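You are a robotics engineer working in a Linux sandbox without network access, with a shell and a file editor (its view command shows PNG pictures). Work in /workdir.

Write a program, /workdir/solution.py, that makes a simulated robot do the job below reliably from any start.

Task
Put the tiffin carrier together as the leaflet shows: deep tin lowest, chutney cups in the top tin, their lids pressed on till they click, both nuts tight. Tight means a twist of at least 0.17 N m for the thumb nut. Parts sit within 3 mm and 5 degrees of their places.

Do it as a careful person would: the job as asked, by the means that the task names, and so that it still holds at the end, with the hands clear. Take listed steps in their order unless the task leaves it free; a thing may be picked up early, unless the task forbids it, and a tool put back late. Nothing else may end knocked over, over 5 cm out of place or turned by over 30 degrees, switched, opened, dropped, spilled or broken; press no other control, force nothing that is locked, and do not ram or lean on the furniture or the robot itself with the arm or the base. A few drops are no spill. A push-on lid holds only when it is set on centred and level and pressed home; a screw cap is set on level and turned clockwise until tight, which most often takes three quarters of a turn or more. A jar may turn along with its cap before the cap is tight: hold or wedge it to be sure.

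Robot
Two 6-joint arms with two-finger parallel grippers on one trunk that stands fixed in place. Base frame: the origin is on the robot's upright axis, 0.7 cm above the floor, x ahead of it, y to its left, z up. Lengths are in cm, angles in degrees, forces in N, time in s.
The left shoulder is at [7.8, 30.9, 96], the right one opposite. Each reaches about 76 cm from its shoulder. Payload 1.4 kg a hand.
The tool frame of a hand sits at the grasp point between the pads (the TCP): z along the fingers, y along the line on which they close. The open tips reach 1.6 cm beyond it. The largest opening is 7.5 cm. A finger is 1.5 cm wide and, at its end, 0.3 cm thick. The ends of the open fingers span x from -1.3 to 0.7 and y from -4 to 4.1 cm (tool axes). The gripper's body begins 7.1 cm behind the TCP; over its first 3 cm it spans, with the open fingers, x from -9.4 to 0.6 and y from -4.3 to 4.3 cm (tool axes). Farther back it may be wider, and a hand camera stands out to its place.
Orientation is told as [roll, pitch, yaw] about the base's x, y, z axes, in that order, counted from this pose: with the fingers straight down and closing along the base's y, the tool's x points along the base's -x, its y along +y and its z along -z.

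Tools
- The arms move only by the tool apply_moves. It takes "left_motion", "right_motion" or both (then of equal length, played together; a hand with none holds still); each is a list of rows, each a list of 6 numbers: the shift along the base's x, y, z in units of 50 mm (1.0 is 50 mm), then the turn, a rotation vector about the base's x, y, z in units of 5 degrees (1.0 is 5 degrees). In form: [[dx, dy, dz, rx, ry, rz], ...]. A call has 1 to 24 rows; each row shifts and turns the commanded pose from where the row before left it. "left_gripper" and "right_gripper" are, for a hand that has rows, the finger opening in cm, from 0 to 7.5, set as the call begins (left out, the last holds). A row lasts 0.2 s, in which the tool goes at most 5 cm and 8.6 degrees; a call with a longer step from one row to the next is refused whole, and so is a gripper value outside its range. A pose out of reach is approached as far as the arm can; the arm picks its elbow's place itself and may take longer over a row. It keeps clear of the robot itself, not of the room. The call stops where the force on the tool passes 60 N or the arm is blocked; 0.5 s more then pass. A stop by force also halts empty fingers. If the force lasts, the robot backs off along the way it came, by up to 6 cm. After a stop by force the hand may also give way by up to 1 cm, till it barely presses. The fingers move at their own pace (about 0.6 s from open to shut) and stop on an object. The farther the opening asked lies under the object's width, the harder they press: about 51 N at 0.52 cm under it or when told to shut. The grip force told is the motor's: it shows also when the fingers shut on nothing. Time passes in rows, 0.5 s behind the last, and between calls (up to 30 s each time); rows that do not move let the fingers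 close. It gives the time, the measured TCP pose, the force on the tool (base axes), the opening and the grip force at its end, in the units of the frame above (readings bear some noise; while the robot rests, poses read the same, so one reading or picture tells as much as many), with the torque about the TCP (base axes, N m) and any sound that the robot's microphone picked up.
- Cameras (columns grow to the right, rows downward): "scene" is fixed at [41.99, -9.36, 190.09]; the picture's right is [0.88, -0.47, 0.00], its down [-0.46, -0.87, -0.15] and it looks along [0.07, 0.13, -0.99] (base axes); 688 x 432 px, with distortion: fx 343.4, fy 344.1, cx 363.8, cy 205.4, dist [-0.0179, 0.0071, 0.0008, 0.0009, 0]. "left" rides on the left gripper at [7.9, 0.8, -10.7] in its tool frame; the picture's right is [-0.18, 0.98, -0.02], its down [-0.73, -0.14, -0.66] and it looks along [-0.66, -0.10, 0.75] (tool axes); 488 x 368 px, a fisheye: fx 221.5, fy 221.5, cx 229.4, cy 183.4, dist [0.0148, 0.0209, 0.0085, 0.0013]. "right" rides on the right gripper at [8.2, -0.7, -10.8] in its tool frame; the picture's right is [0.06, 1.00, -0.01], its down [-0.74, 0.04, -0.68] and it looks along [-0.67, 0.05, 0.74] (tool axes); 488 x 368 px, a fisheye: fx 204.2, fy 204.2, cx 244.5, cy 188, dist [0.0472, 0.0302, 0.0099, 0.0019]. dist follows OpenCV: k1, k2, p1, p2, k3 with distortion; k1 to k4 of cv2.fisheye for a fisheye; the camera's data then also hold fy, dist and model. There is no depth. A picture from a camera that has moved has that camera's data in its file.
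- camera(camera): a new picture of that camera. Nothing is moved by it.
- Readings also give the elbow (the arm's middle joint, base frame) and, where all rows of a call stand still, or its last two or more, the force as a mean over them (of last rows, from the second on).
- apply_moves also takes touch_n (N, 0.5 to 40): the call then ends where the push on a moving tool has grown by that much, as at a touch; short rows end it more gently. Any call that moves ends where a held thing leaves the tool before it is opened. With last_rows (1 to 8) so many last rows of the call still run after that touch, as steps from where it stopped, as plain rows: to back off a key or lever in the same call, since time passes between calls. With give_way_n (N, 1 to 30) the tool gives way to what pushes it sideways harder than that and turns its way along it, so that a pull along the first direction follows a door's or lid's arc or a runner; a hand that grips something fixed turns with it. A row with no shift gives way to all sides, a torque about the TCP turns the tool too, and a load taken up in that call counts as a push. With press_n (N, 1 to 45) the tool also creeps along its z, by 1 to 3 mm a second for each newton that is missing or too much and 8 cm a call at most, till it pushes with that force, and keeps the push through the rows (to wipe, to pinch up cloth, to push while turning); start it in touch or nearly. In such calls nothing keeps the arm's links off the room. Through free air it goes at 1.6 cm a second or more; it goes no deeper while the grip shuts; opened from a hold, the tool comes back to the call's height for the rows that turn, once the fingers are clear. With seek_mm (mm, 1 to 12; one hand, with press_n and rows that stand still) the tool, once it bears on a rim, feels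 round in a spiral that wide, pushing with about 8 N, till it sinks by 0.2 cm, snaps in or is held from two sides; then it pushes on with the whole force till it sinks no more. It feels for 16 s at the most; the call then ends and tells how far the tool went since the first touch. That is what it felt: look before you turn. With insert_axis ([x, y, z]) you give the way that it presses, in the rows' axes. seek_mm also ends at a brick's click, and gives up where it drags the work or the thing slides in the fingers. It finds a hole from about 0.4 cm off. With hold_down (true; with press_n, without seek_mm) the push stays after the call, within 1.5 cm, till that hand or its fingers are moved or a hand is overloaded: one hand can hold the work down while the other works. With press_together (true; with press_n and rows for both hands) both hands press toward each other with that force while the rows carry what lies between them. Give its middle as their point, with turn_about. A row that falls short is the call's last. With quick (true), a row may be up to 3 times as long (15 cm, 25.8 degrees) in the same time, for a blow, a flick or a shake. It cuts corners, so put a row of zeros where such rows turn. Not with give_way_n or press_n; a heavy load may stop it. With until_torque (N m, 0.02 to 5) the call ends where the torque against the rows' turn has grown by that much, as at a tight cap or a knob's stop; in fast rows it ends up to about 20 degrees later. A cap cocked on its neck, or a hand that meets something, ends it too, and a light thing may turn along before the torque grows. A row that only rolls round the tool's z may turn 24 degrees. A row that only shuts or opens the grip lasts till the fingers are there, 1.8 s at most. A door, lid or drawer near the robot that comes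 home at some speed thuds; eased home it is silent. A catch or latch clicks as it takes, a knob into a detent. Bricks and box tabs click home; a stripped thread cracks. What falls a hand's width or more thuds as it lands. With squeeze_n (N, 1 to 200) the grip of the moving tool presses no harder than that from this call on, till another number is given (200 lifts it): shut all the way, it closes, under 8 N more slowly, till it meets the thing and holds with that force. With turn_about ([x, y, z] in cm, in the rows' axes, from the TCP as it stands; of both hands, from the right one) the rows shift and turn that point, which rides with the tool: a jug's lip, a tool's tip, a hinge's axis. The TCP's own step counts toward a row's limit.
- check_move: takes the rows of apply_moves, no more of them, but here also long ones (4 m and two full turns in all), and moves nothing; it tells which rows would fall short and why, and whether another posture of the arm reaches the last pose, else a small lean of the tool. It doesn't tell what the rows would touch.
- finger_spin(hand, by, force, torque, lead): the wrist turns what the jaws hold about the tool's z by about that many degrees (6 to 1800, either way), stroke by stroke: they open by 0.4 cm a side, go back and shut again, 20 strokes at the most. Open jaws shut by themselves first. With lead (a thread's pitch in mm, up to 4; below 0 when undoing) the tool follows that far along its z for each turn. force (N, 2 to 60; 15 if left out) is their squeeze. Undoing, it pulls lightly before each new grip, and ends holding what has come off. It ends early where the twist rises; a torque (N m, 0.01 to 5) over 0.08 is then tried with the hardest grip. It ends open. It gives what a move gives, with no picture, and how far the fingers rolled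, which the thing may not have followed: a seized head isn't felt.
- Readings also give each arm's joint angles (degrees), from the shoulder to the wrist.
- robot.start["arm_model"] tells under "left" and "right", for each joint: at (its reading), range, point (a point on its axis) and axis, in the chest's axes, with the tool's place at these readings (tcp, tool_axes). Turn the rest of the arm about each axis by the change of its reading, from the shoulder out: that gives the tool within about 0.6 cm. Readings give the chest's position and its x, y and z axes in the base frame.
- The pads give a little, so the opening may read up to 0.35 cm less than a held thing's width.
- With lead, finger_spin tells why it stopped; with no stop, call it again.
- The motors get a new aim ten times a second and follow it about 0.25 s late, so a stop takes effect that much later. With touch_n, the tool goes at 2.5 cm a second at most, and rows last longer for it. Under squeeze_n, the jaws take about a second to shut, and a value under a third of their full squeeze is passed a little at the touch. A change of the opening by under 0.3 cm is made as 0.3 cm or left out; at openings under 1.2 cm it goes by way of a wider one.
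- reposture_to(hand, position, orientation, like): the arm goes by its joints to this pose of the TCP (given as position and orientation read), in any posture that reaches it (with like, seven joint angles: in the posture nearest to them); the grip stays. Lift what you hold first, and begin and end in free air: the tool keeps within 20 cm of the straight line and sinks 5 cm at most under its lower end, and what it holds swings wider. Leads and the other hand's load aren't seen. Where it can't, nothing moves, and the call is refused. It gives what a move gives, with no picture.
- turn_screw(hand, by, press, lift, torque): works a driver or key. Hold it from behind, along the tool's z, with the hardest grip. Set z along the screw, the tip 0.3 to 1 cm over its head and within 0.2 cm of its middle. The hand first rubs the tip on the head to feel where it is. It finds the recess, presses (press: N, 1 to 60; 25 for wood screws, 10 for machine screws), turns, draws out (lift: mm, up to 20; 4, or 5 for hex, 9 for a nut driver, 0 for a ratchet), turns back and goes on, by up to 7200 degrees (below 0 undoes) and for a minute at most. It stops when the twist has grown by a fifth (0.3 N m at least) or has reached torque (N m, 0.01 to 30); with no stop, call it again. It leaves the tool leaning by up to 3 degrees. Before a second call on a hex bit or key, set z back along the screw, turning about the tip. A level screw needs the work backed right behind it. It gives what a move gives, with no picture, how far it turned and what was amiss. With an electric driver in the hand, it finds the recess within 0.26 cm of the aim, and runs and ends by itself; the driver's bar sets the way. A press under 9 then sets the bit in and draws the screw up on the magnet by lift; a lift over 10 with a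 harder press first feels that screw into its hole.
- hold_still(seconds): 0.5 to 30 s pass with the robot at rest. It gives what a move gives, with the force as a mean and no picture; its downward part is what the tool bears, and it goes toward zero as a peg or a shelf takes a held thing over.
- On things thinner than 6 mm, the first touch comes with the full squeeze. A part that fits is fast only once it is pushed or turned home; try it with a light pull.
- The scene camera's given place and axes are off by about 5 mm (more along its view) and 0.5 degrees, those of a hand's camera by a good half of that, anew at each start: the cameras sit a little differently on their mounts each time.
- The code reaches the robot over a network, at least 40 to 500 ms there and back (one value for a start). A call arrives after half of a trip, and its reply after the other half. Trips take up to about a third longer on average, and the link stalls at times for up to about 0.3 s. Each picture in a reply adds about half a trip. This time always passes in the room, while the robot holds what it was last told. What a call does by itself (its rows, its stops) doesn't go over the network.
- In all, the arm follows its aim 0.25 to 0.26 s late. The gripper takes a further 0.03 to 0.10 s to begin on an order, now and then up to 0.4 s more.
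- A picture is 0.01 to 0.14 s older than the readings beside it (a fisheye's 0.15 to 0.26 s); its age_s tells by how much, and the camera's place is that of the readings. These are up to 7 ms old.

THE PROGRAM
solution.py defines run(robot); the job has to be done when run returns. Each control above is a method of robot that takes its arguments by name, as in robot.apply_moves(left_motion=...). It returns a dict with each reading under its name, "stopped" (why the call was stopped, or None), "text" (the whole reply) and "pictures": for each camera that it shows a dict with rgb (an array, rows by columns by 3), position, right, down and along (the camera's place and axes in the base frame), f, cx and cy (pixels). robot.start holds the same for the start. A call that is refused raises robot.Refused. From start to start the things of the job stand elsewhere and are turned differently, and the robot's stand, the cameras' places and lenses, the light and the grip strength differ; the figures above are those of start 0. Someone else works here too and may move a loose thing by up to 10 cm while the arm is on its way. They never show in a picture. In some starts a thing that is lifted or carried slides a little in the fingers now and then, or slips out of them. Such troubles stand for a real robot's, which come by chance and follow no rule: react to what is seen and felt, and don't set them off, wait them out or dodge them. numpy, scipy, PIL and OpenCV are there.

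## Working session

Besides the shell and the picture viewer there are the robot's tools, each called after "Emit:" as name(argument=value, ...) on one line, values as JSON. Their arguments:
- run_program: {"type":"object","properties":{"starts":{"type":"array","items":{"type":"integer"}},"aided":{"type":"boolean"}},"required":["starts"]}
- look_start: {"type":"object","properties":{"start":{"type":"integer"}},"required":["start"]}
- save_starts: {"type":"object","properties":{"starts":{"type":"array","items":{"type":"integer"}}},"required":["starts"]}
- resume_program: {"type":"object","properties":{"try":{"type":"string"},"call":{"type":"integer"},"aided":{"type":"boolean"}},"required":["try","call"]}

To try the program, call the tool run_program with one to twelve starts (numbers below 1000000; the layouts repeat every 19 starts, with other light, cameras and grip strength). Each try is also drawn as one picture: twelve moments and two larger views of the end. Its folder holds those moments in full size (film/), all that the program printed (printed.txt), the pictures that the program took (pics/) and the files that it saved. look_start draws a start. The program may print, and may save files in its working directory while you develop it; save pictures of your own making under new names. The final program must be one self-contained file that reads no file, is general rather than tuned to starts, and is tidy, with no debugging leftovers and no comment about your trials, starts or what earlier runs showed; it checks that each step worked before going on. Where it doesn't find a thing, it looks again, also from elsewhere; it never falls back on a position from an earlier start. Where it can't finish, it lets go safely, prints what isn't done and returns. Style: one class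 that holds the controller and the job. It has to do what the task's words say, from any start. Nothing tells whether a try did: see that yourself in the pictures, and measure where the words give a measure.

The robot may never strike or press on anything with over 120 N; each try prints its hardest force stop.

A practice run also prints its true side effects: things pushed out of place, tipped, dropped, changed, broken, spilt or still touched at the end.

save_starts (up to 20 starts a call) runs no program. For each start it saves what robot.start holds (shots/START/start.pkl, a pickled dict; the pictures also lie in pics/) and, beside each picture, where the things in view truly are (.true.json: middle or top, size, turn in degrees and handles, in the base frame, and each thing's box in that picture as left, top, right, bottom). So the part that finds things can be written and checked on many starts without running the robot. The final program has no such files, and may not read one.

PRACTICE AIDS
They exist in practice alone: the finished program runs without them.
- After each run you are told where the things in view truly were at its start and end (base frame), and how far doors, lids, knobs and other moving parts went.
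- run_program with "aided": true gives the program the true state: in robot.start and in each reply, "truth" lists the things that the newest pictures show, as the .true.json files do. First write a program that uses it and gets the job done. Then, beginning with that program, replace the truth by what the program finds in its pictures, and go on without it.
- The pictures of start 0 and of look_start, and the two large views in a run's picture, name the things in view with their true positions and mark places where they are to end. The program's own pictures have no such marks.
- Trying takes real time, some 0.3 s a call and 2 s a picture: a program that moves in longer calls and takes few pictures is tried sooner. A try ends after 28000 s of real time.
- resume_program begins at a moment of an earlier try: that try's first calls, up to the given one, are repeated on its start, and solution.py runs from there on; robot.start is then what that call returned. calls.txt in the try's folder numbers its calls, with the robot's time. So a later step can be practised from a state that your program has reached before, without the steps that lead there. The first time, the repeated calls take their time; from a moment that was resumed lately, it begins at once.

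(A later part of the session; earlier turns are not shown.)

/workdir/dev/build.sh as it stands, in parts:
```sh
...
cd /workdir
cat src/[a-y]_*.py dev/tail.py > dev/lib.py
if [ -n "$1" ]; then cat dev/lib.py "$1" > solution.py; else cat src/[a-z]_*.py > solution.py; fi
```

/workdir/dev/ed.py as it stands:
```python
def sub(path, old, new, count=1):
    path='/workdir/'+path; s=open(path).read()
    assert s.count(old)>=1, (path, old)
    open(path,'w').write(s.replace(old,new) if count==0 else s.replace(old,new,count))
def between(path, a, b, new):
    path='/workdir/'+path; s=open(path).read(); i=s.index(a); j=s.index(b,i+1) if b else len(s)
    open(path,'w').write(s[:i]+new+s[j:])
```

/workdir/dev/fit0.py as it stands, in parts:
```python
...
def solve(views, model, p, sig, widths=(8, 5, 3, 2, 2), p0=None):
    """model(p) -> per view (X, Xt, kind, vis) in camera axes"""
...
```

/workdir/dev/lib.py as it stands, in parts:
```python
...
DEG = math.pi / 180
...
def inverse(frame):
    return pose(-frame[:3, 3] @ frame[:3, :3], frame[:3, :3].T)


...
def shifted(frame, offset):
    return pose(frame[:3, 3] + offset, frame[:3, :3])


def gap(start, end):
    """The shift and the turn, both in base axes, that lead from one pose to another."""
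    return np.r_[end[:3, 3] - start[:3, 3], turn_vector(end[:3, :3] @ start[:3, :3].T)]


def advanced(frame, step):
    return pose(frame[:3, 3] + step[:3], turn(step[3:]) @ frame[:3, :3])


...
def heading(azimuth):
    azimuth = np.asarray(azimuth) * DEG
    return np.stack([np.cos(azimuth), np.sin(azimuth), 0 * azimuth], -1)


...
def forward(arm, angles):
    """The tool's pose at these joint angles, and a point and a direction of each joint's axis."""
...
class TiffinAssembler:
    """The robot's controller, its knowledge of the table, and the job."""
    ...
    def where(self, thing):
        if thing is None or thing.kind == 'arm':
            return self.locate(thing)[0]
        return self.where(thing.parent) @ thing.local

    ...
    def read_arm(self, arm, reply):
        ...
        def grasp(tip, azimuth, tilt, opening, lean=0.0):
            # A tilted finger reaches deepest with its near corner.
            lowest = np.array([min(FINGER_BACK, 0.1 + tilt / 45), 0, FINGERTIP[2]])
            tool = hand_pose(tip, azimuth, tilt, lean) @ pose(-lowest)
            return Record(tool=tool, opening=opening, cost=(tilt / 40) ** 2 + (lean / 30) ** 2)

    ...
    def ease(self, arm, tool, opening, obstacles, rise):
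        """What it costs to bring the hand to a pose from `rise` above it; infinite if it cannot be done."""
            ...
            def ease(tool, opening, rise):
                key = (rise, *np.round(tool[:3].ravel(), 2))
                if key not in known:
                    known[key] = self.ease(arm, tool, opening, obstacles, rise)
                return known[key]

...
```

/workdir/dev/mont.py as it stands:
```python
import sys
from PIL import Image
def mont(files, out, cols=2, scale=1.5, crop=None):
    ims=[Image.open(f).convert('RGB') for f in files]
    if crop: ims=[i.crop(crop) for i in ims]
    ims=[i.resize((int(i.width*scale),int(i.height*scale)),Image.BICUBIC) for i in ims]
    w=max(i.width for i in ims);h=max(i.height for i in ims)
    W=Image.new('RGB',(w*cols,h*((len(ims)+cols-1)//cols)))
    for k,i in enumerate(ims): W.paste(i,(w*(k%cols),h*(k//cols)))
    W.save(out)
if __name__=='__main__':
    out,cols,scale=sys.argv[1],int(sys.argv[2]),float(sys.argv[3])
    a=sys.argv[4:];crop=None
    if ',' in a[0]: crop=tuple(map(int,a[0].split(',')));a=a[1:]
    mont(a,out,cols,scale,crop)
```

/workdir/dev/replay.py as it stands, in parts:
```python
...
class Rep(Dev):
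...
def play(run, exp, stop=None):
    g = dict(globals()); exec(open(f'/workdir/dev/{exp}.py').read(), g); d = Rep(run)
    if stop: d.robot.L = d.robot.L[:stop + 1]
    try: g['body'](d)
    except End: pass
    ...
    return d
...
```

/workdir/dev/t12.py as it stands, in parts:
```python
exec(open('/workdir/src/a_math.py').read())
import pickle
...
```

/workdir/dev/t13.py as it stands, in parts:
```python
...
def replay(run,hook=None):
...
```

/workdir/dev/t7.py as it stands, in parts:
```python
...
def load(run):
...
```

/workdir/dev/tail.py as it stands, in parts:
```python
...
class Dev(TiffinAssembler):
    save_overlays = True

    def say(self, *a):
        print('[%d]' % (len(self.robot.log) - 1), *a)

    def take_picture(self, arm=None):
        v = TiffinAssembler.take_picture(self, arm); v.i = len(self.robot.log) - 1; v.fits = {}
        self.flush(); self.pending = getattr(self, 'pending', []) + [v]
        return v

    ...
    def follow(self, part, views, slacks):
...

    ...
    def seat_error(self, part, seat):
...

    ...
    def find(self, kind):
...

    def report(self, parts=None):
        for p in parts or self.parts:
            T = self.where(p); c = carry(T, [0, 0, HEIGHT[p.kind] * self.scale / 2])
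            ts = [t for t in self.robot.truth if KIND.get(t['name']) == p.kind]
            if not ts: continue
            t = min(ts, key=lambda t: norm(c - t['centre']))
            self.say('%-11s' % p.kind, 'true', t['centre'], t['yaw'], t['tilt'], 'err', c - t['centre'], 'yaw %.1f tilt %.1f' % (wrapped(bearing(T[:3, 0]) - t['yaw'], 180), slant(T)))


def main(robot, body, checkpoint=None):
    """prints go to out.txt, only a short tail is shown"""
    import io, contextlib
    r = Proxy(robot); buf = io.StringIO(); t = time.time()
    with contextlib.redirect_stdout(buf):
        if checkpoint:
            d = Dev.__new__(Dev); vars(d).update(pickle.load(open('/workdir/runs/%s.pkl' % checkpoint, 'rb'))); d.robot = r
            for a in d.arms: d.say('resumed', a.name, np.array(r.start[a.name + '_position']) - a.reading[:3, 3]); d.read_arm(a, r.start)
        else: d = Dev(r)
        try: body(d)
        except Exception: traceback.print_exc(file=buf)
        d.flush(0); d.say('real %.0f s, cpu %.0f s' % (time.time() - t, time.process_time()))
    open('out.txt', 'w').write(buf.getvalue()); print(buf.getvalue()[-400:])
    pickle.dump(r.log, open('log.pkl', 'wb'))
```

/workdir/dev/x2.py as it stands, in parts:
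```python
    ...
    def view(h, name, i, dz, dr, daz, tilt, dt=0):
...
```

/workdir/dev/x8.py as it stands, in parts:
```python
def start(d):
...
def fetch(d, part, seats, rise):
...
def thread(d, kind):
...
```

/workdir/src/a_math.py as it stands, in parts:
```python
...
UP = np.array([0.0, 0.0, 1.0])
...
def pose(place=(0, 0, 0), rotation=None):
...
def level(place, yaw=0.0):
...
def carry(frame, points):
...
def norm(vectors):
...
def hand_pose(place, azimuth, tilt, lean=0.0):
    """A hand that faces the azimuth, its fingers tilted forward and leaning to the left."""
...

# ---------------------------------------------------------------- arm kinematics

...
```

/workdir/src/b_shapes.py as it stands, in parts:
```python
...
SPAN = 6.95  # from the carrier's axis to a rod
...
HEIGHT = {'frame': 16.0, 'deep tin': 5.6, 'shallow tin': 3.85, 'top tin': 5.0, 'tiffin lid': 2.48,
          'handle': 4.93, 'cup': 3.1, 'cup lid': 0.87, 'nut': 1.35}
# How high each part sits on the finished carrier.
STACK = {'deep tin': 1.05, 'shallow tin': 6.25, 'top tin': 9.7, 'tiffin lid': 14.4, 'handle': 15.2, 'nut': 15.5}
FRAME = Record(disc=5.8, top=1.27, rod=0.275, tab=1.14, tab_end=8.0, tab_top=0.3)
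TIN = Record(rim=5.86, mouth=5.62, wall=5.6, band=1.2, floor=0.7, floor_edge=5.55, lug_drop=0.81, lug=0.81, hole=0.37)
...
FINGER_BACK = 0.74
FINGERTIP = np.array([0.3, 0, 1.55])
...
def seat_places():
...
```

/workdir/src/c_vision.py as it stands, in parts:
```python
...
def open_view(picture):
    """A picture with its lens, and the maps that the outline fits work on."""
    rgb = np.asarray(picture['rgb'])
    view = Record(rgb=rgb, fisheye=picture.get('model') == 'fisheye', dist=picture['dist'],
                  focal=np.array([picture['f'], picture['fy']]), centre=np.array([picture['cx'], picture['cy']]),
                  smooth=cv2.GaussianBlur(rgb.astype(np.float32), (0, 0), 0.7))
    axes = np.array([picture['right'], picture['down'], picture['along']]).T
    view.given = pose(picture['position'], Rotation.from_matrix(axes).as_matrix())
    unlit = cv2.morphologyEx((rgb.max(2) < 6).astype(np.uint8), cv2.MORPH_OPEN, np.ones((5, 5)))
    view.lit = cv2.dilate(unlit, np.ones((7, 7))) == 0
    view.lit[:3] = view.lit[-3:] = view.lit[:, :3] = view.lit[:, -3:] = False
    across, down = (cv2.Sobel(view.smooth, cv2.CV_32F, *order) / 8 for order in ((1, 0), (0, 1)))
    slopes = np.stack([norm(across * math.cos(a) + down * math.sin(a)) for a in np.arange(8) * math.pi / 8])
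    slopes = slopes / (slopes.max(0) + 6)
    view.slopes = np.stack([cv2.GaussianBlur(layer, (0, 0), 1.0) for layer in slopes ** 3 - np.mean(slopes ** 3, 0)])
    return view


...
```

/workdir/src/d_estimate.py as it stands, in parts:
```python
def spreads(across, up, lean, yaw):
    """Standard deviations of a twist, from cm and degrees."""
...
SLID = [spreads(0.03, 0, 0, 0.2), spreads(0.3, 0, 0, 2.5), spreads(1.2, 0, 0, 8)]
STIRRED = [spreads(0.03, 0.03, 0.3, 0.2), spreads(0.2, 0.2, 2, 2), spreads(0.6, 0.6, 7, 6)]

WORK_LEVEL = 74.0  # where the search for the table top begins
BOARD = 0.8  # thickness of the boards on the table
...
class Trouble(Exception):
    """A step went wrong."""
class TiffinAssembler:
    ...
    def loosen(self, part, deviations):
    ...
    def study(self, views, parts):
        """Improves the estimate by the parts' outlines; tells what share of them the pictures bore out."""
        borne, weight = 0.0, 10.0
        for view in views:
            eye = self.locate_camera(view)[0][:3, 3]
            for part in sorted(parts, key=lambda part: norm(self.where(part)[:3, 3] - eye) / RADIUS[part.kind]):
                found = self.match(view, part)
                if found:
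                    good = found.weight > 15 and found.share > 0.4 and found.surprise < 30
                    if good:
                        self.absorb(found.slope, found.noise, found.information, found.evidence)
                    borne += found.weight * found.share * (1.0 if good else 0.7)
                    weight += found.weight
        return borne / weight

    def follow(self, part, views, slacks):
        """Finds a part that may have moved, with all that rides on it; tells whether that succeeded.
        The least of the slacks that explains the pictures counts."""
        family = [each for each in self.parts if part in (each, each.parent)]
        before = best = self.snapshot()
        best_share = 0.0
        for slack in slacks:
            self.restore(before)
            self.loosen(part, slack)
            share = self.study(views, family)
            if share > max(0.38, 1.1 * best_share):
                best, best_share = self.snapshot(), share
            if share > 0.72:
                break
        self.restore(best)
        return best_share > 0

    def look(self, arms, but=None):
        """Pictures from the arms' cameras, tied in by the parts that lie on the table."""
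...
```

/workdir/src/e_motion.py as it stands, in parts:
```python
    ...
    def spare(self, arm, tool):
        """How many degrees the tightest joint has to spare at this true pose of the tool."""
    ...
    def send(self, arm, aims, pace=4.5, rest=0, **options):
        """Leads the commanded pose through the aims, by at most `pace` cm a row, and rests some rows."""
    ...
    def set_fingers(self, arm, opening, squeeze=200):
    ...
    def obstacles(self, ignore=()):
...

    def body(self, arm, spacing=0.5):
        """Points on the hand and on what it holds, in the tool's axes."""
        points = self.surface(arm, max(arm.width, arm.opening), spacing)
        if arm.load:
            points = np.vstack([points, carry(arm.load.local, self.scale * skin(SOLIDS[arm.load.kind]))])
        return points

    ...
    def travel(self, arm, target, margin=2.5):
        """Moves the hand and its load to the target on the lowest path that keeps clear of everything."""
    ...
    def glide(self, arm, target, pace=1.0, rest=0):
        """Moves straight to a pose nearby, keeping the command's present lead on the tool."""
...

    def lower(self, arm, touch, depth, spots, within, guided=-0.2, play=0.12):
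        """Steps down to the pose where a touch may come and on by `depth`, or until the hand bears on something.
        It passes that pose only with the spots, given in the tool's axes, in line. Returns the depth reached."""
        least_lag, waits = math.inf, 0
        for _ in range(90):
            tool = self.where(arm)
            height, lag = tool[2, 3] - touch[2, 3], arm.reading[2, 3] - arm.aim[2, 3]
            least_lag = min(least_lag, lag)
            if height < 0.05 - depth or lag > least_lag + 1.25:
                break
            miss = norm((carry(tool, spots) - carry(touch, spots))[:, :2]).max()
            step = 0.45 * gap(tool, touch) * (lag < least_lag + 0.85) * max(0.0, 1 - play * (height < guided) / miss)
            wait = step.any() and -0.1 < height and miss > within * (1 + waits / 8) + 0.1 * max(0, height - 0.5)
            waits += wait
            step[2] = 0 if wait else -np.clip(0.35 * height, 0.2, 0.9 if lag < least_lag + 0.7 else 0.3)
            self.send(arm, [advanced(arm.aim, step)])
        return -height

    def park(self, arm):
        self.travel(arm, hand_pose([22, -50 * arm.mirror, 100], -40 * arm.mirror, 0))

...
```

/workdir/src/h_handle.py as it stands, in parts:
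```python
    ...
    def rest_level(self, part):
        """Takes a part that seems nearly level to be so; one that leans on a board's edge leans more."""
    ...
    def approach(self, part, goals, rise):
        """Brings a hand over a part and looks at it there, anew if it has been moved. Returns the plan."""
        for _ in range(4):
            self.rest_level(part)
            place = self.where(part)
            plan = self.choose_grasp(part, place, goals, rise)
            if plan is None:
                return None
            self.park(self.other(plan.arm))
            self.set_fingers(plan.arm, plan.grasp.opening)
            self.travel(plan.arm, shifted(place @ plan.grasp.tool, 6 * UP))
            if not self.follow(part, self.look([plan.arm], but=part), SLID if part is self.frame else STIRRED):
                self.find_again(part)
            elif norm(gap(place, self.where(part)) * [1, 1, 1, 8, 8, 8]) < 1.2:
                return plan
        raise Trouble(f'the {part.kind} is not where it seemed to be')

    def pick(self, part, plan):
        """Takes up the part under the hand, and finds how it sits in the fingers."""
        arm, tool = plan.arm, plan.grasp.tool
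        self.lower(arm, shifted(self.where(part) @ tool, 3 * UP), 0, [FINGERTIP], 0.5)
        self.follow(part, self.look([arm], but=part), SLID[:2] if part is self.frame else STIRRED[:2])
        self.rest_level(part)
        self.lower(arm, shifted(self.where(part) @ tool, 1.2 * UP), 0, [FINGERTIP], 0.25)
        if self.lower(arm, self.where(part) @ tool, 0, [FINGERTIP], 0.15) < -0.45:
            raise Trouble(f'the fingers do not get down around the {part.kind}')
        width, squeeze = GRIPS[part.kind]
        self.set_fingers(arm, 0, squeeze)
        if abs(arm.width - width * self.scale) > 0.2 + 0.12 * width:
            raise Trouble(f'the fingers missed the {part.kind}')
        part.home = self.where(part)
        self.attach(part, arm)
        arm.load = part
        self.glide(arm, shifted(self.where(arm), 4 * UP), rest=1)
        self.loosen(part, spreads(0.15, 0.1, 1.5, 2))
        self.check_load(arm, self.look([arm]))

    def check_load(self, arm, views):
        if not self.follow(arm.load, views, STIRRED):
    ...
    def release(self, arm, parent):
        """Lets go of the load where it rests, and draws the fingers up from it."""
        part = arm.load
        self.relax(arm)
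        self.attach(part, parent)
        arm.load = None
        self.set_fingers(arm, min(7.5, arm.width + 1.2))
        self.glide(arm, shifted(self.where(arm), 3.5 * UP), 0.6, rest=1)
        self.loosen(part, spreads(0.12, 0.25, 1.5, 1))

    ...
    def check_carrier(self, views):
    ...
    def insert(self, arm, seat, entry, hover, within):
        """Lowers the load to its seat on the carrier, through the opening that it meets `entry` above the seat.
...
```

View /workdir/v/a.png

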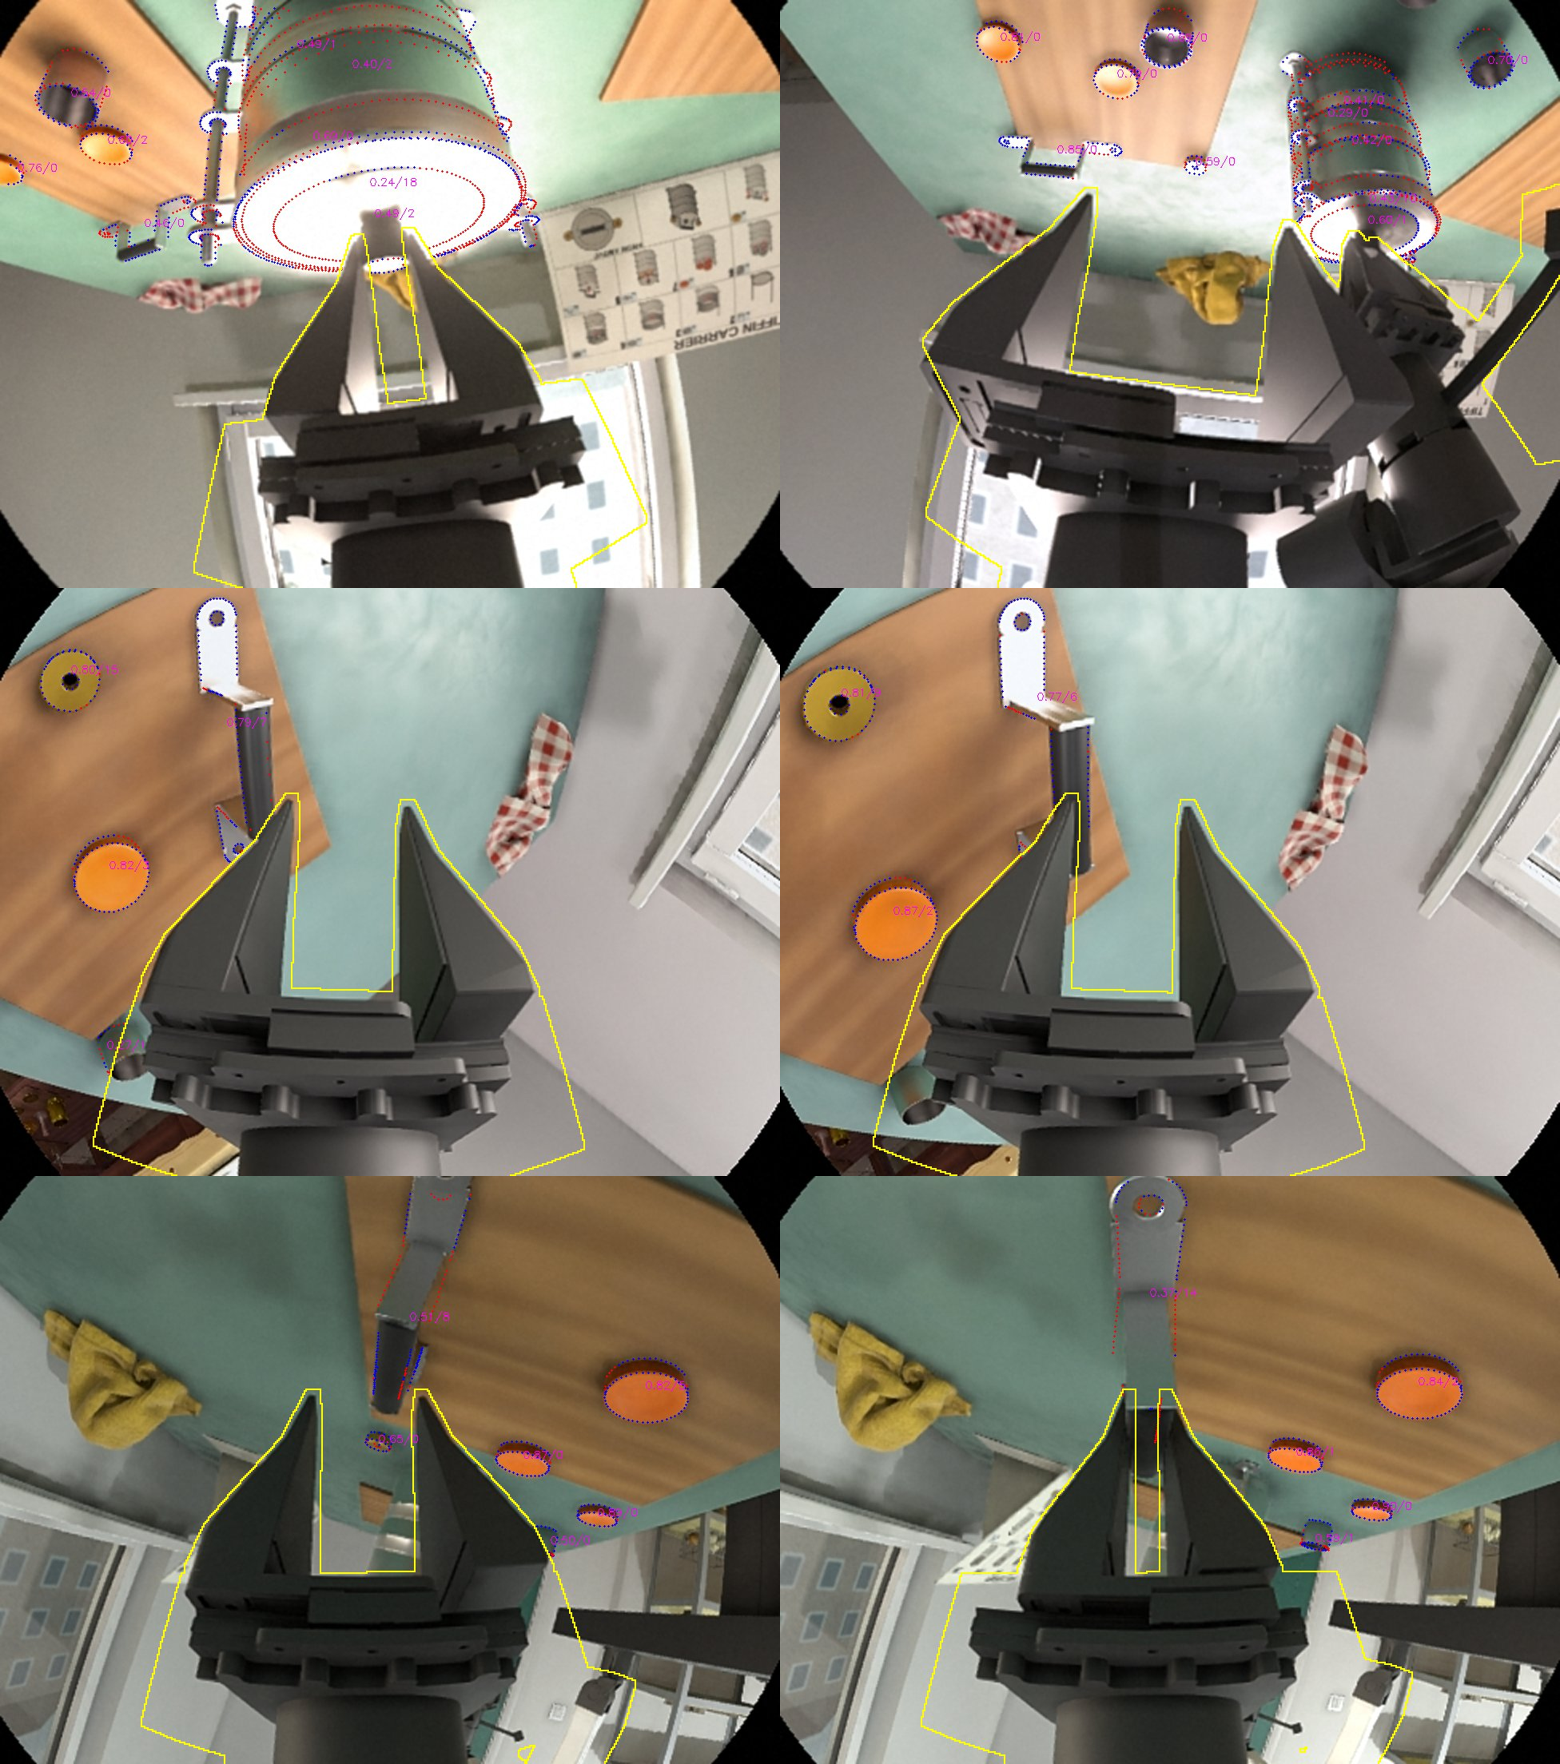

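```bash
cd /workdir/dev && cat > t21.py <<'E'
import replay
from replay import *
rng=np.random.default_rng(0); R=[]
class Rep2(Rep):
    def say(s,*a): pass
    def checkpoint(s,n): pass
    def match(s,view,part):
        f=Rep.match(s,view,part)
        if f and f.weight>15:
            keep=part.local; W=s.where(part)
            part.local=keep@inverse(W)@shifted(W,rng.uniform(1.5,6)*heading(rng.uniform(0,360)))
            g=TiffinAssembler.match(s,view,part); part.local=keep
            sd=np.sqrt(np.diag(f.slope@s.covariance@f.slope.T))[:3].max()
            R.append((part.kind,'table' if part.parent is None else 'hand' if part.parent.kind=='arm' else 'stack',f.weight,f.share,g.share if g and g.weight>15 else np.nan,sd))
        return f
replay.Rep=Rep2
play(sys.argv[1],'x8')
pickle.dump(R,open('/tmp/R_%s.pkl'%sys.argv[1],'wb'))
E
(python3 t21.py 011_start4; python3 t21.py 011_start10) 2>&1 | grep -i "error\|trouble" & python3 t21.py 011_start17 2>&1 | grep -i "error\|trouble"; wait
cat > t22.py <<'E'
import pickle,glob,numpy as np
R=sum((pickle.load(open(f,'rb')) for f in glob.glob('/tmp/R_*.pkl')),[])
for key in sorted({r[:2] for r in R}):
    a=np.array([r[2:] for r in R if r[:2]==key])
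    big=a[:,3]>.25
    print('%-22s'%' '.join(key),'%4d'%len(a),'w %4d'%np.median(a[:,0]),'true',np.percentile(a[:,1],[5,25,50]).round(2),'false tight',np.nanpercentile(a[~big,2],[50,90,99]).round(2) if (~big).any() else '','loose',np.nanpercentile(a[big,2],[50,90,99]).round(2) if big.any() else '')
E
python3 t22.py 2>/dev/null
```

```text
    raise Trouble('the carrier is not where it was')
lib.Trouble: the carrier is not where it was
    raise Trouble(f'the {arm.load.kind} is not seen in the {arm.name} hand')
lib.Trouble: the deep tin is not seen in the left hand
cup table               254 w   50 true [0.42 0.54 0.61] false tight [0.03 0.1  0.25] loose [0.02 0.2  0.57]
cup lid table           228 w   36 true [0.56 0.8  0.88] false tight [0.03 0.15 0.39] loose [0.03 0.22 0.66]
deep tin hand           105 w  328 true [0.19 0.52 0.61] false tight [0.04 0.32 0.47] loose [0.27 0.48 0.56]
deep tin stack          180 w  127 true [0.17 0.29 0.36] false tight [0.03 0.09 0.2 ] loose [0.01 0.14 0.22]
deep tin table           51 w  205 true [0.42 0.51 0.55] false tight [0.03 0.09 0.11] loose [0.05 0.71 0.78]
frame table             296 w  190 true [0.32 0.62 0.7 ] false tight [0.04 0.19 0.44] loose [0.08 0.65 0.82]
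handle table            120 w  106 true [0.35 0.55 0.67] false tight [0.1  0.23 0.55] loose [0.11 0.8  0.95]
nut table               193 w   26 true [0.24 0.58 0.67] false tight [0.02 0.1  0.18] loose [0.03 0.18 0.34]
shallow tin hand         48 w  336 true [0.43 0.51 0.61] false tight [0.07 0.28 0.37] loose [0.37 0.56 0.63]
shallow tin stack       126 w  151 true [0.31 0.4  0.46] false tight [0.03 0.08 0.23] loose [0.1  0.37 0.47]
shallow tin table        75 w  194 true [0.16 0.49 0.57] false tight [0.04 0.1  0.17] loose [0.09 0.74 0.78]
tiffin lid hand          42 w  423 true [0.46 0.58 0.61] false tight [0.07 0.13 0.19] loose [0.29 0.59 0.63]
tiffin lid stack          6 w  363 true [0.6  0.6  0.63] false tight [0.05 0.06 0.06] loose [0.33 0.58 0.63]
tiffin lid table         96 w  167 true [0.3  0.39 0.54] false tight [0.12 0.26 0.35] loose [0.1  0.34 0.49]
top tin hand             66 w  339 true [0.39 0.54 0.6 ] false tight [0.06 0.33 0.44] loose [0.43 0.69 0.82]
top tin stack            54 w  242 true [0.36 0.42 0.48] false tight [0.06 0.09 0.32] loose [0.12 0.52 0.58]
top tin table            94 w  169 true [0.25 0.45 0.53] false tight [0.06 0.15 0.28] loose [0.08 0.16 0.18]
```

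```bash
cd /workdir/dev && cat > t23.py <<'E'
from lib import *
for run in sys.argv[1:] if 0 else ():
    pass
import sys
for run in sys.argv[1:]:
    L=pickle.load(open(f'/workdir/runs/{run}/log.pkl','rb'))
    class R: start=L[0][2]
    d=TiffinAssembler(R)
    for arm in d.arms:
        aim=arm.reading.copy(); X=[];Y=[]
        for n,kw,rep in L[1:]:
            if n!='apply_moves': continue
            for row in kw.get(arm.name+'_motion',[]): aim=advanced(aim,np.array(row)*5*[1,1,1,DEG,DEG,DEG])
            if rep['stopped']: break
            d.read_arm(arm,rep)
            if arm.name+'_motion' not in kw: continue
            tool,points,axes=forward(arm,arm.angles)
            J=np.vstack([np.cross(axes,tool[:3,3]-points).T,axes.T])
            dq=np.linalg.solve(J,gap(arm.reading,aim))
            tau=J.T@np.r_[arm.force,100*arm.moment]/100
            X.append(dq);Y.append(tau)
        X=np.array(X);Y=np.array(Y)
        if len(X)<30: continue
        out=[]
        for j in range(6):
            A=np.c_[X[:,j],np.ones(len(X))]; c=np.linalg.lstsq(A,Y[:,j],rcond=None)[0]
            out.append('%.0f(%.2f r%.2f s%.2f)'%(-c[0],c[1],np.std(A@c-Y[:,j]),np.std(Y[:,j])))
        print(run,arm.name,len(X),*out)
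E
python3 t23.py 011_start17 011_start4 011_start10 010_start5 008_start0 008_start2 007_start1
```

```text
011_start17 left 412 24(-0.03 r0.32 s0.33) 31(-0.02 r0.64 s0.69) 14(-0.03 r0.85 s0.86) -3(-0.02 r0.66 s0.66) -2(0.02 r0.11 s0.11) 4(0.00 r0.06 s0.06)
011_start17 right 45 32(-0.07 r0.25 s0.27) 79(0.17 r0.86 s1.22) 61(-0.27 r0.93 s1.24) 11(0.18 r0.79 s0.85) -4(-0.00 r0.09 s0.10) 9(-0.01 r0.08 s0.10)
011_start4 left 341 9(-0.02 r0.33 s0.33) 0(-0.08 r0.93 s0.93) -0(-0.07 r1.04 s1.04) 0(-0.02 r0.76 s0.76) 4(-0.01 r0.11 s0.11) 2(0.01 r0.08 s0.08)
011_start10 left 326 0(0.00 r0.32 s0.32) 43(0.04 r0.63 s0.69) 10(-0.12 r0.92 s0.93) 4(-0.02 r0.72 s0.72) 2(-0.01 r0.11 s0.11) 3(0.01 r0.06 s0.06)
011_start10 right 40 -12(0.01 r0.39 s0.39) -6(0.07 r0.67 s0.67) 24(0.21 r1.19 s1.22) -10(0.18 r0.97 s0.97) -5(-0.00 r0.13 s0.13) 10(0.03 r0.14 s0.14)
010_start5 left 75 -3(-0.05 r0.28 s0.28) 95(-0.52 r1.18 s3.07) 44(-0.20 r1.00 s1.78) 4(-0.35 r0.83 s0.83) 8(0.02 r0.10 s0.15) 6(-0.00 r0.08 s0.08)
008_start0 left 55 15(-0.03 r0.36 s0.37) 40(0.22 r0.60 s0.69) 24(0.02 r0.97 s0.99) -2(0.06 r0.78 s0.78) 11(0.01 r0.14 s0.15) 6(-0.01 r0.08 s0.08)
008_start2 left 67 74(-0.03 r0.37 s0.52) 64(-0.33 r0.79 s1.30) 20(0.08 r1.15 s1.17) 9(-0.16 r0.88 s0.91) 10(0.00 r0.12 s0.20) 9(-0.00 r0.11 s0.11)Traceback (most recent call last):
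  File "/workdir/dev/t23.py", line 6, in <module>
    L=pickle.load(open(f'/workdir/runs/{run}/log.pkl','rb'))
                  ~~~~^^^^^^^^^^^^^^^^^^^^^^^^^^^^^^^^^^^^^
FileNotFoundError: [Errno 2] No such file or directory: '/workdir/runs/007_start1/log.pkl'
```

```bash
cd /workdir/dev && python3 - <<'E'
from ed import *
sub('src/b_shapes.py',"STACK = {'deep tin': 1.05, 'shallow tin': 6.25, 'top tin': 9.7, 'tiffin lid': 14.4, 'handle': 15.2, 'nut': 15.5}","STACK = {'deep tin': 0.95, 'shallow tin': 6.17, 'top tin': 9.67, 'tiffin lid': 14.1, 'handle': 14.87, 'nut': 15.2}")
sub('src/c_vision.py',"    view.lit = cv2.dilate(unlit, np.ones((7, 7))) == 0\n","    glare = cv2.erode((rgb.min(2) > 240).astype(np.uint8), np.ones((7, 7)))\n    view.lit = cv2.dilate(unlit, np.ones((7, 7))) + glare == 0\n")
sub('src/d_estimate.py',"found.share > 0.4 and found.surprise","found.share > 0.32 and found.surprise")
sub('src/d_estimate.py',"max(0.38, 1.1 * best_share)","max(0.26, 1.1 * best_share)")
between('src/e_motion.py','    def lower(self','    def park(','''    def lower(self, arm, touch, depth, spots, within, guided=-0.2, way=UP):
        """Steps down to the pose where a touch may come and on by `depth`, or until the hand bears on something.
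        It passes that pose only with the spots, given in the tool's axes, in line; below `guided` they
        are given some play. Returns the depth reached."""
        least_lag, waits = math.inf, 0
        for _ in range(90):
            tool = self.where(arm)
            height, lag = tool[2, 3] - touch[2, 3], arm.reading[2, 3] - arm.aim[2, 3]
            least_lag = min(least_lag, lag)
            if height < 0.05 - depth or lag > least_lag + 1.25:
                break
            in_line = shifted(touch, height * way)
            miss = norm((carry(tool, spots) - carry(in_line, spots))[:, :2]).max()
            step = 0.45 * gap(tool, in_line) * (lag < least_lag + 0.85) * max(0.0, 1 - 0.12 * (height < guided) / miss)
            if step.any() and -0.1 < height and miss > within * (1 + waits / 8) + 0.1 * max(0, height - 0.5):
                waits += 1
            else:
                step[:3] -= way * np.clip(0.35 * height, 0.2, 0.9 if lag < least_lag + 0.7 else 0.3)
            self.send(arm, [advanced(arm.aim, step)])
        return -height

    def lead_for(self, arm, force, point):
        """How far the command has to lead the soft arm for it to exert this force at a point."""
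        tool, points, axes = forward(arm, arm.angles)
        torques = np.sum(np.cross(point - points, force) * axes, 1) / 100
        return gap(tool, forward(arm, arm.angles + torques / STIFFNESS / DEG)[0])

''')
sub('src/d_estimate.py',"WORK_LEVEL =","STIFFNESS = np.array([80, 80, 80, 20, 10, 10])  # of the joints, in N m a radian\nWORK_LEVEL =")
sub('src/a_math.py',"# ---------------------------------------------------------------- arm kinematics",'''def way_out(tool):
    """The steepest way up along the pads' faces, as the shift for 1 cm of height."""
    way = UP - tool[2, 1] * tool[:3, 1]
    return way / way[2]


# ---------------------------------------------------------------- arm kinematics''')
sub('src/h_handle.py',"shifted(place @ plan.grasp.tool, 6 * UP))","shifted(place @ plan.grasp.tool, 6 * way_out(place @ plan.grasp.tool)))")
between('src/h_handle.py',"        arm, tool = plan.arm, plan.grasp.tool","            raise Trouble(f'the fingers do not",'''        arm = plan.arm

        def sink(height, within):
            tool = self.where(part) @ plan.grasp.tool
            return self.lower(arm, shifted(tool, height * way_out(tool)), 0, [FINGERTIP], within, way=way_out(tool))

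        sink(3, 0.5)
        self.follow(part, self.look([arm], but=part), SLID[:2] if part is self.frame else STIRRED[:2])
        self.rest_level(part)
        if sink(1.2, 0.25) < -0.45 or sink(0, 0.15) < -0.45:
''')
sub('src/h_handle.py',"        self.check_load(arm, self.look([arm]))\n\n    def check_load","        self.follow(part, self.look([arm]), STIRRED)\n\n    def check_load")
sub('src/h_handle.py',"shifted(self.where(arm), 3.5 * UP), 0.6","shifted(self.where(arm), 3.5 * way_out(self.where(arm))), 0.6")
between('dev/tail.py',"        if checkpoint:","        else: d = Dev(r)","""        if robot.start['time_s'] > 1:
            import glob
            def off(f): return sum(norm(a.reading[:3, 3] - r.start[a.name + '_position']) for a in pickle.load(open(f, 'rb'))['arms'])
            f = min(sorted(glob.glob('/workdir/runs/*/cp_*.pkl'))[-60:], key=off)
            d = Dev.__new__(Dev); vars(d).update(pickle.load(open(f, 'rb'))); d.robot = r; d.stage = f.split('cp_')[1][:-4]; d.say('resumed', f, off(f))
            for a in d.arms: d.read_arm(a, r.start)
""")
sub('dev/tail.py',"def main(robot, body, checkpoint=None):","def main(robot, body):")
sub('dev/tail.py',"    save_overlays = True\n","    save_overlays = True; stage = None\n")
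sub('dev/tail.py',"        for p in parts or self.parts:\n","        for p in (parts or self.parts) if self.robot.truth else ():\n")
E
python3 - <<'E'
s=open('/workdir/dev/x8.py').read()
s=s[:s.index('def body')]
open('/workdir/dev/xb.py','w').write(s)
open('/workdir/dev/x9.py','w').write(s+'''
def press(d, arm, lid, tilt_hint):
    top = carry(d.where(lid), HEIGHT['cup lid'] * d.scale * UP); obstacles = d.obstacles([lid]); best = None
    for az in range(0, 360, 10):
        for tilt in (0, 10, 18, 25, 31, 37, 43, 49):
            tool = hand_pose(top, az, tilt) @ pose([-min(FINGER_BACK, 0.1 + tilt / 15), 0, -1.55])
            c = (tilt / 20) ** 2 + d.ease(arm, shifted(tool, -.3 * UP), 0, [o for o in obstacles], 4) if d.spare(arm, tool) > 4 else 99
            if best is None or c < best[0]: best = c, tool, tilt
    d.say('press pose', best[0], best[2]); tool = best[1]
    d.set_fingers(arm, 0); d.travel(arm, shifted(tool, 3 * UP)); d.check_carrier(d.look(d.arms))
    tool = shifted(tool, carry(d.where(lid), HEIGHT['cup lid'] * d.scale * UP) - top)
    d.lower(arm, tool, 1, [FINGERTIP], .12)
    base = arm.aim; t0 = d.where(arm); fix = np.zeros(6)
    for force in list(range(4, 41, 4)) + [30, 20, 10, 0]:
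        rep = d.send(arm, [advanced(base, d.lead_for(arm, -force * UP, carry(arm.reading, FINGERTIP)) + fix)], 1.0)
        e = gap(t0, d.where(arm)); tip = carry(d.where(arm), FINGERTIP) - carry(t0, FINGERTIP)
        d.say('force', force, arm.force, 'tip', tip, 'turn', (e[3:] / DEG).round(1), 'lag', gap(arm.aim, arm.reading)[:3])
        fix[:2] -= tip[:2]; fix[3:] -= .8 * e[3:]
    d.glide(arm, shifted(d.where(arm), 5 * UP), .6, rest=1); d.loosen(lid, spreads(.1, .4, 3, 0))
    views = d.look(d.arms); d.check_carrier(views)


def cups(d):
    top = d.find('top tin')[0]; s = d.scale
    places = sorted(seat_places(), key=lambda p: carry(d.where(top), p)[0]); cups = d.find('cup')
    for place, cup in zip(places, cups):
        arm, seat = fetch(d, cup, [top.local @ level(s * (place + TIN.floor * UP), y) for y in range(0, 360, 15)], 6.5)
        d.insert(arm, seat, .42, 6.3, .08)
        d.release(arm, d.frame); d.check_carrier(d.look(d.arms)); d.seat_error(cup, seat)
    d.checkpoint('cups')


def lids(d):
    s = d.scale
    for k, (cup, lid) in enumerate(zip(d.find('cup'), d.find('cup lid'))):
        arm, seat = fetch(d, lid, [level(carry(cup.local, s * (HEIGHT['cup'] - .2) * UP), y) for y in range(0, 360, 15)], 4)
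        d.insert(arm, seat, .6, 3.6, .08)
        d.release(arm, d.frame); d.check_carrier(d.look(d.arms)); d.seat_error(lid, seat)
        d.checkpoint('lid%d' % k)
        press(d, arm, lid, 0); d.seat_error(lid, seat)
        break


def nut(d):
    s = d.scale; nut = min(d.find('nut'), key=lambda n: norm(d.where(n)[:3, 3] - [45, -25, 75]))
    x = min((SPAN, -SPAN), key=lambda x: carry(d.where(d.frame), [x, 0, 0])[1])
    arm, seat = fetch(d, nut, [level(s * np.array([x, 0, 15.7]), y) for y in range(0, 360, 15)], 3)
    d.insert(arm, seat, .6, 3, .07)
    d.checkpoint('nut')


def body(d):
    if d.stage == 'toptin': cups(d); lids(d)
    if d.stage == 'tiffinlid': thread(d, 'handle'); nut(d)


def run(robot):
    main(robot, body)
''')
E
cd .. && dev/build.sh dev/x9.py && python3 -c "import solution" && head -3 runs/011_start10/calls.txt && sed -n '322,324p' runs/011_start10/calls.txt | cut -c1-200
```

```text
1 0.2 s camera
2 0.4 s camera
3 1.3 s apply_moves
322 301.2 s camera
323 302.6 s apply_moves
324 306.9 s apply_moves
```

Emit:
resume_program(try="011_start10", call=323, aided=true)

```text
start 10: the program ran to its end; ended at 330 s after 26 calls; force stops 0; side effects: tf cup0 is still touched; picture: runs/012_start10/film.png
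truly, at the start (base frame, cm): tiffin frame middle [55.7, -0.4, 81.6], turned -103.0 degrees; deep tiffin tin middle [44.7, 32.2, 77.4], turned -3.0 degrees; shallow tiffin tin middle [42.6, 18.3, 76.5], turned 150.0 degrees; top tiffin tin middle [60.2, 18.3, 77.1], turned -45.0 degrees; tiffin lid middle [60.1, 34.5, 75.9], turned 144.0 degrees; tiffin handle middle [62.8, -26.8, 77.1], turned 88.0 degrees; chutney cup middle [44.0, -34.9, 76.2], turned -105.0 degrees; chutney cup middle [41.6, 4.8, 75.4], turned 60.0 degrees; chutney cup middle [37.8, -30.8, 75.4], turned 80.0 degrees; cup lid middle [53.0, -14.8, 75.1], turned -52.0 degrees; cup lid middle [51.0, -26.6, 75.1], turned 67.0 degrees; cup lid middle [41.3, -7.3, 74.3], turned -71.0 degrees; thumb nut middle [56.8, -39.1, 74.6], turned 124.0 degrees; thumb nut middle [64.4, -7.7, 74.6], turned 17.0 degrees; cup board middle [53.5, -24.0, 74.3], turned -87.0 degrees; tin board middle [52.8, 25.7, 74.3], turned -90.0 degrees
truly, at the end (base frame, cm): tiffin frame middle [56.1, -0.7, 81.6], turned -101.0 degrees; deep tiffin tin middle [56.2, -0.8, 77.5], turned -101.0 degrees; shallow tiffin tin middle [56.2, -0.8, 81.7], turned 79.0 degrees; top tiffin tin middle [56.2, -0.8, 85.6], turned -101.0 degrees; tiffin lid middle [60.1, 34.5, 75.9], turned 144.0 degrees; tiffin handle middle [62.8, -26.8, 77.1], turned 88.0 degrees; chutney cup middle [44.3, -35.0, 76.2], turned -106.0 degrees; chutney cup middle [41.6, 4.8, 75.4], turned 60.0 degrees; chutney cup middle [37.8, -30.8, 75.4], turned 80.0 degrees; cup lid middle [53.0, -14.8, 75.1], turned -52.0 degrees; cup lid middle [51.0, -26.6, 75.1], turned 67.0 degrees; cup lid middle [41.3, -7.3, 74.3], turned -71.0 degrees; thumb nut middle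 [56.8, -39.1, 74.6], turned 124.0 degrees; thumb nut middle [64.4, -7.7, 74.6], turned 17.0 degrees; cup board middle [53.5, -24.0, 74.3], turned -87.0 degrees
)], 6.5)
                ~~~~~^^^^^^^^^^^^^^^^^^^^^^^^^^^^^^^^^^^^^^^^^^^^^^^^^^^^^^^^^^^^^^^^^^^^^^^^^^^^^^^^^^^^^^^^^^^^^^
  File "solution.py", line 1430, in fetch
    d.pick(part, plan); d.report([part])
    ~~~~~~^^^^^^^^^^^^
  File "solution.py", line 1191, in pick
    raise Trouble(f'the fingers missed the {part.kind}')
<run_path>.Trouble: the fingers missed the cup
[26] real 18 s, cpu 1 s
```

Emit:
resume_program(try="011_start10", call=397, aided=true)

```text
start 10: the program ran to its end; ended at 406 s after 31 calls; force stops 0; side effects: tf handle is still touched; picture: runs/013_start10/film.png
truly, at the start (base frame, cm): tiffin frame middle [55.7, -0.4, 81.6], turned -103.0 degrees; deep tiffin tin middle [44.7, 32.2, 77.4], turned -3.0 degrees; shallow tiffin tin middle [42.6, 18.3, 76.5], turned 150.0 degrees; top tiffin tin middle [60.2, 18.3, 77.1], turned -45.0 degrees; tiffin lid middle [60.1, 34.5, 75.9], turned 144.0 degrees; tiffin handle middle [62.8, -26.8, 77.1], turned 88.0 degrees; chutney cup middle [44.0, -34.9, 76.2], turned -105.0 degrees; chutney cup middle [41.6, 4.8, 75.4], turned 60.0 degrees; chutney cup middle [37.8, -30.8, 75.4], turned 80.0 degrees; cup lid middle [53.0, -14.8, 75.1], turned -52.0 degrees; cup lid middle [51.0, -26.6, 75.1], turned 67.0 degrees; cup lid middle [41.3, -7.3, 74.3], turned -71.0 degrees; thumb nut middle [56.8, -39.1, 74.6], turned 124.0 degrees; thumb nut middle [64.4, -7.7, 74.6], turned 17.0 degrees; cup board middle [53.5, -24.0, 74.3], turned -87.0 degrees; tin board middle [52.8, 25.7, 74.3], turned -90.0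 degrees
truly, at the end (base frame, cm): tiffin frame middle [56.2, -0.8, 81.6], turned -101.0 degrees; deep tiffin tin middle [56.2, -0.8, 77.5], turned -101.0 degrees; shallow tiffin tin middle [56.2, -0.8, 81.7], turned 79.0 degrees; top tiffin tin middle [56.2, -0.9, 85.6], turned -101.0 degrees; tiffin lid middle [56.2, -0.9, 88.6], turned 79.0 degrees; tiffin handle middle [63.1, -26.7, 79.9], turned 88.0 degrees; chutney cup middle [44.0, -34.9, 76.2], turned -105.0 degrees; chutney cup middle [41.6, 4.8, 75.4], turned 60.0 degrees; chutney cup middle [37.8, -30.8, 75.4], turned 80.0 degrees; cup lid middle [53.0, -14.8, 75.1], turned -52.0 degrees; cup lid middle [51.0, -26.6, 75.1], turned 67.0 degrees; cup lid middle [41.3, -7.3, 74.3], turned -71.0 degrees; thumb nut middle [56.8, -39.1, 74.6], turned 124.0 degrees; cup board middle [53.5, -24.0, 74.3], turned -87.0 degrees; checked cloth middle [97.4, -46.5, 75.6], its own corners [[97.0, -37.1, 74.0], [100.5, -46.6, 74.2], [101.2, -61.4, 74.0], [92.7, -43.9, 74.1]], 26% lying open; yellow t-shirt middle [99.0, -4.9, 77.1], its own corners (two of the hem, then the upper outer ends) [[91.1, -5.6, 74.1], [98.3, -4.5, 74.1], [104.2, -14.6, 74.0], [93.3, 2.6, 74.0]], the middle of its top edge [107.5, -6.9, 74.4], 21% lying open
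)
                ~~~~~^^^^^^^^^^^^^^^^^^^^^^^^^^^^^^^^^^^^^^^^^^^^^^^^^^^^^^^^^^^^^^^^
  File "solution.py", line 1432, in fetch
    return plan.arm, inverse(d.where(d.frame)) @ goal
                     ~~~~~~~~~~~~~~~~~~~~~~~~~~^~~~~~
ValueError: matmul: Input operand 1 does not have enough dimensions (has 0, gufunc core with signature (n?,k),(k,m?)->(n?,m?) requires 1)
[31] real 22 s, cpu 1 s
```

```bash
cd /workdir/runs && for r in 012 013; do sed '/Traceback/,$d' ${r}_start10/out.txt | cut -c1-160; done; ls 012_start10 | head; python3 ../dev/mont.py ../v/a.png 2 0.7 $(ls 012_start10/ov_* | tail -2) $(ls 013_start10/ov_* | tail -2)
```

```text
[0] resumed /workdir/runs/011_start10/cp_toptin.pkl 0.04576491222541866
[0] plan cup right cost 2.3 tilt 37 0.3s
[5]     follow cup [0.6, 0.62, 0.52] moved [-0.02 -0.01 -0.01] [-0.  -0.1 -0. ] 
[12]     lower 0.01 of 0.00 in 7 calls miss [-0.01  0.02] lag [ 0.11 -0.08  0.16]
[14]     follow cup [0.52, 0.54] moved [-0.02 -0.01 -0.01] [-0.2  0.1 -0. ] 
[20]     lower 0.07 of 0.00 in 6 calls miss [ 0.12 -0.04] lag [ 0.21 -0.08  0.21]
[25]     lower 0.17 of 0.00 in 5 calls miss [ 0.02 -0.08] lag [ 0.15 -0.17  0.16]
[26]   shut 0.62 37.2
[0] resumed /workdir/runs/011_start10/cp_tiffinlid.pkl 0.07728656901082132
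[0] plan handle right cost 3.2 tilt 36 0.1s
[5]     follow handle [0.33, 0.36, 0.16] moved [ 0.02 -0.03 -0.03] [0.  0.  0.1] 
[13]     lower 0.25 of 0.00 in 8 calls miss [-0.06  0.02] lag [-0.06  0.01  0.21]
[15]     follow handle [0.18, 0.38] moved [-0.18  0.05  0.32] [-0.2 -0.  -0.7] 
[20]     lower 0.19 of 0.00 in 5 calls miss [-0.02 -0.02] lag [-0.15  0.05  0.2 ]
[27]     lower 0.05 of 0.00 in 7 calls miss [-0.09 -0.08] lag [ 0.03 -0.04  0.32]
[28]   shut 1.26 53.8
[31]     follow handle [0.04, 0.12, 0.35] moved [1.57 0.14 0.47] [  1.9 -16.8   0.3] 
[31] handle      true [63.1, -26.7, 79.9] 88.0 19 err [ 0.01 -0.12  0.29] yaw 0.7 tilt 15.2
calls.txt
film
film.png
log.pkl
out.txt
ov_0005.jpg
ov_0014.jpg
pics
printed.txt
solution.py
```

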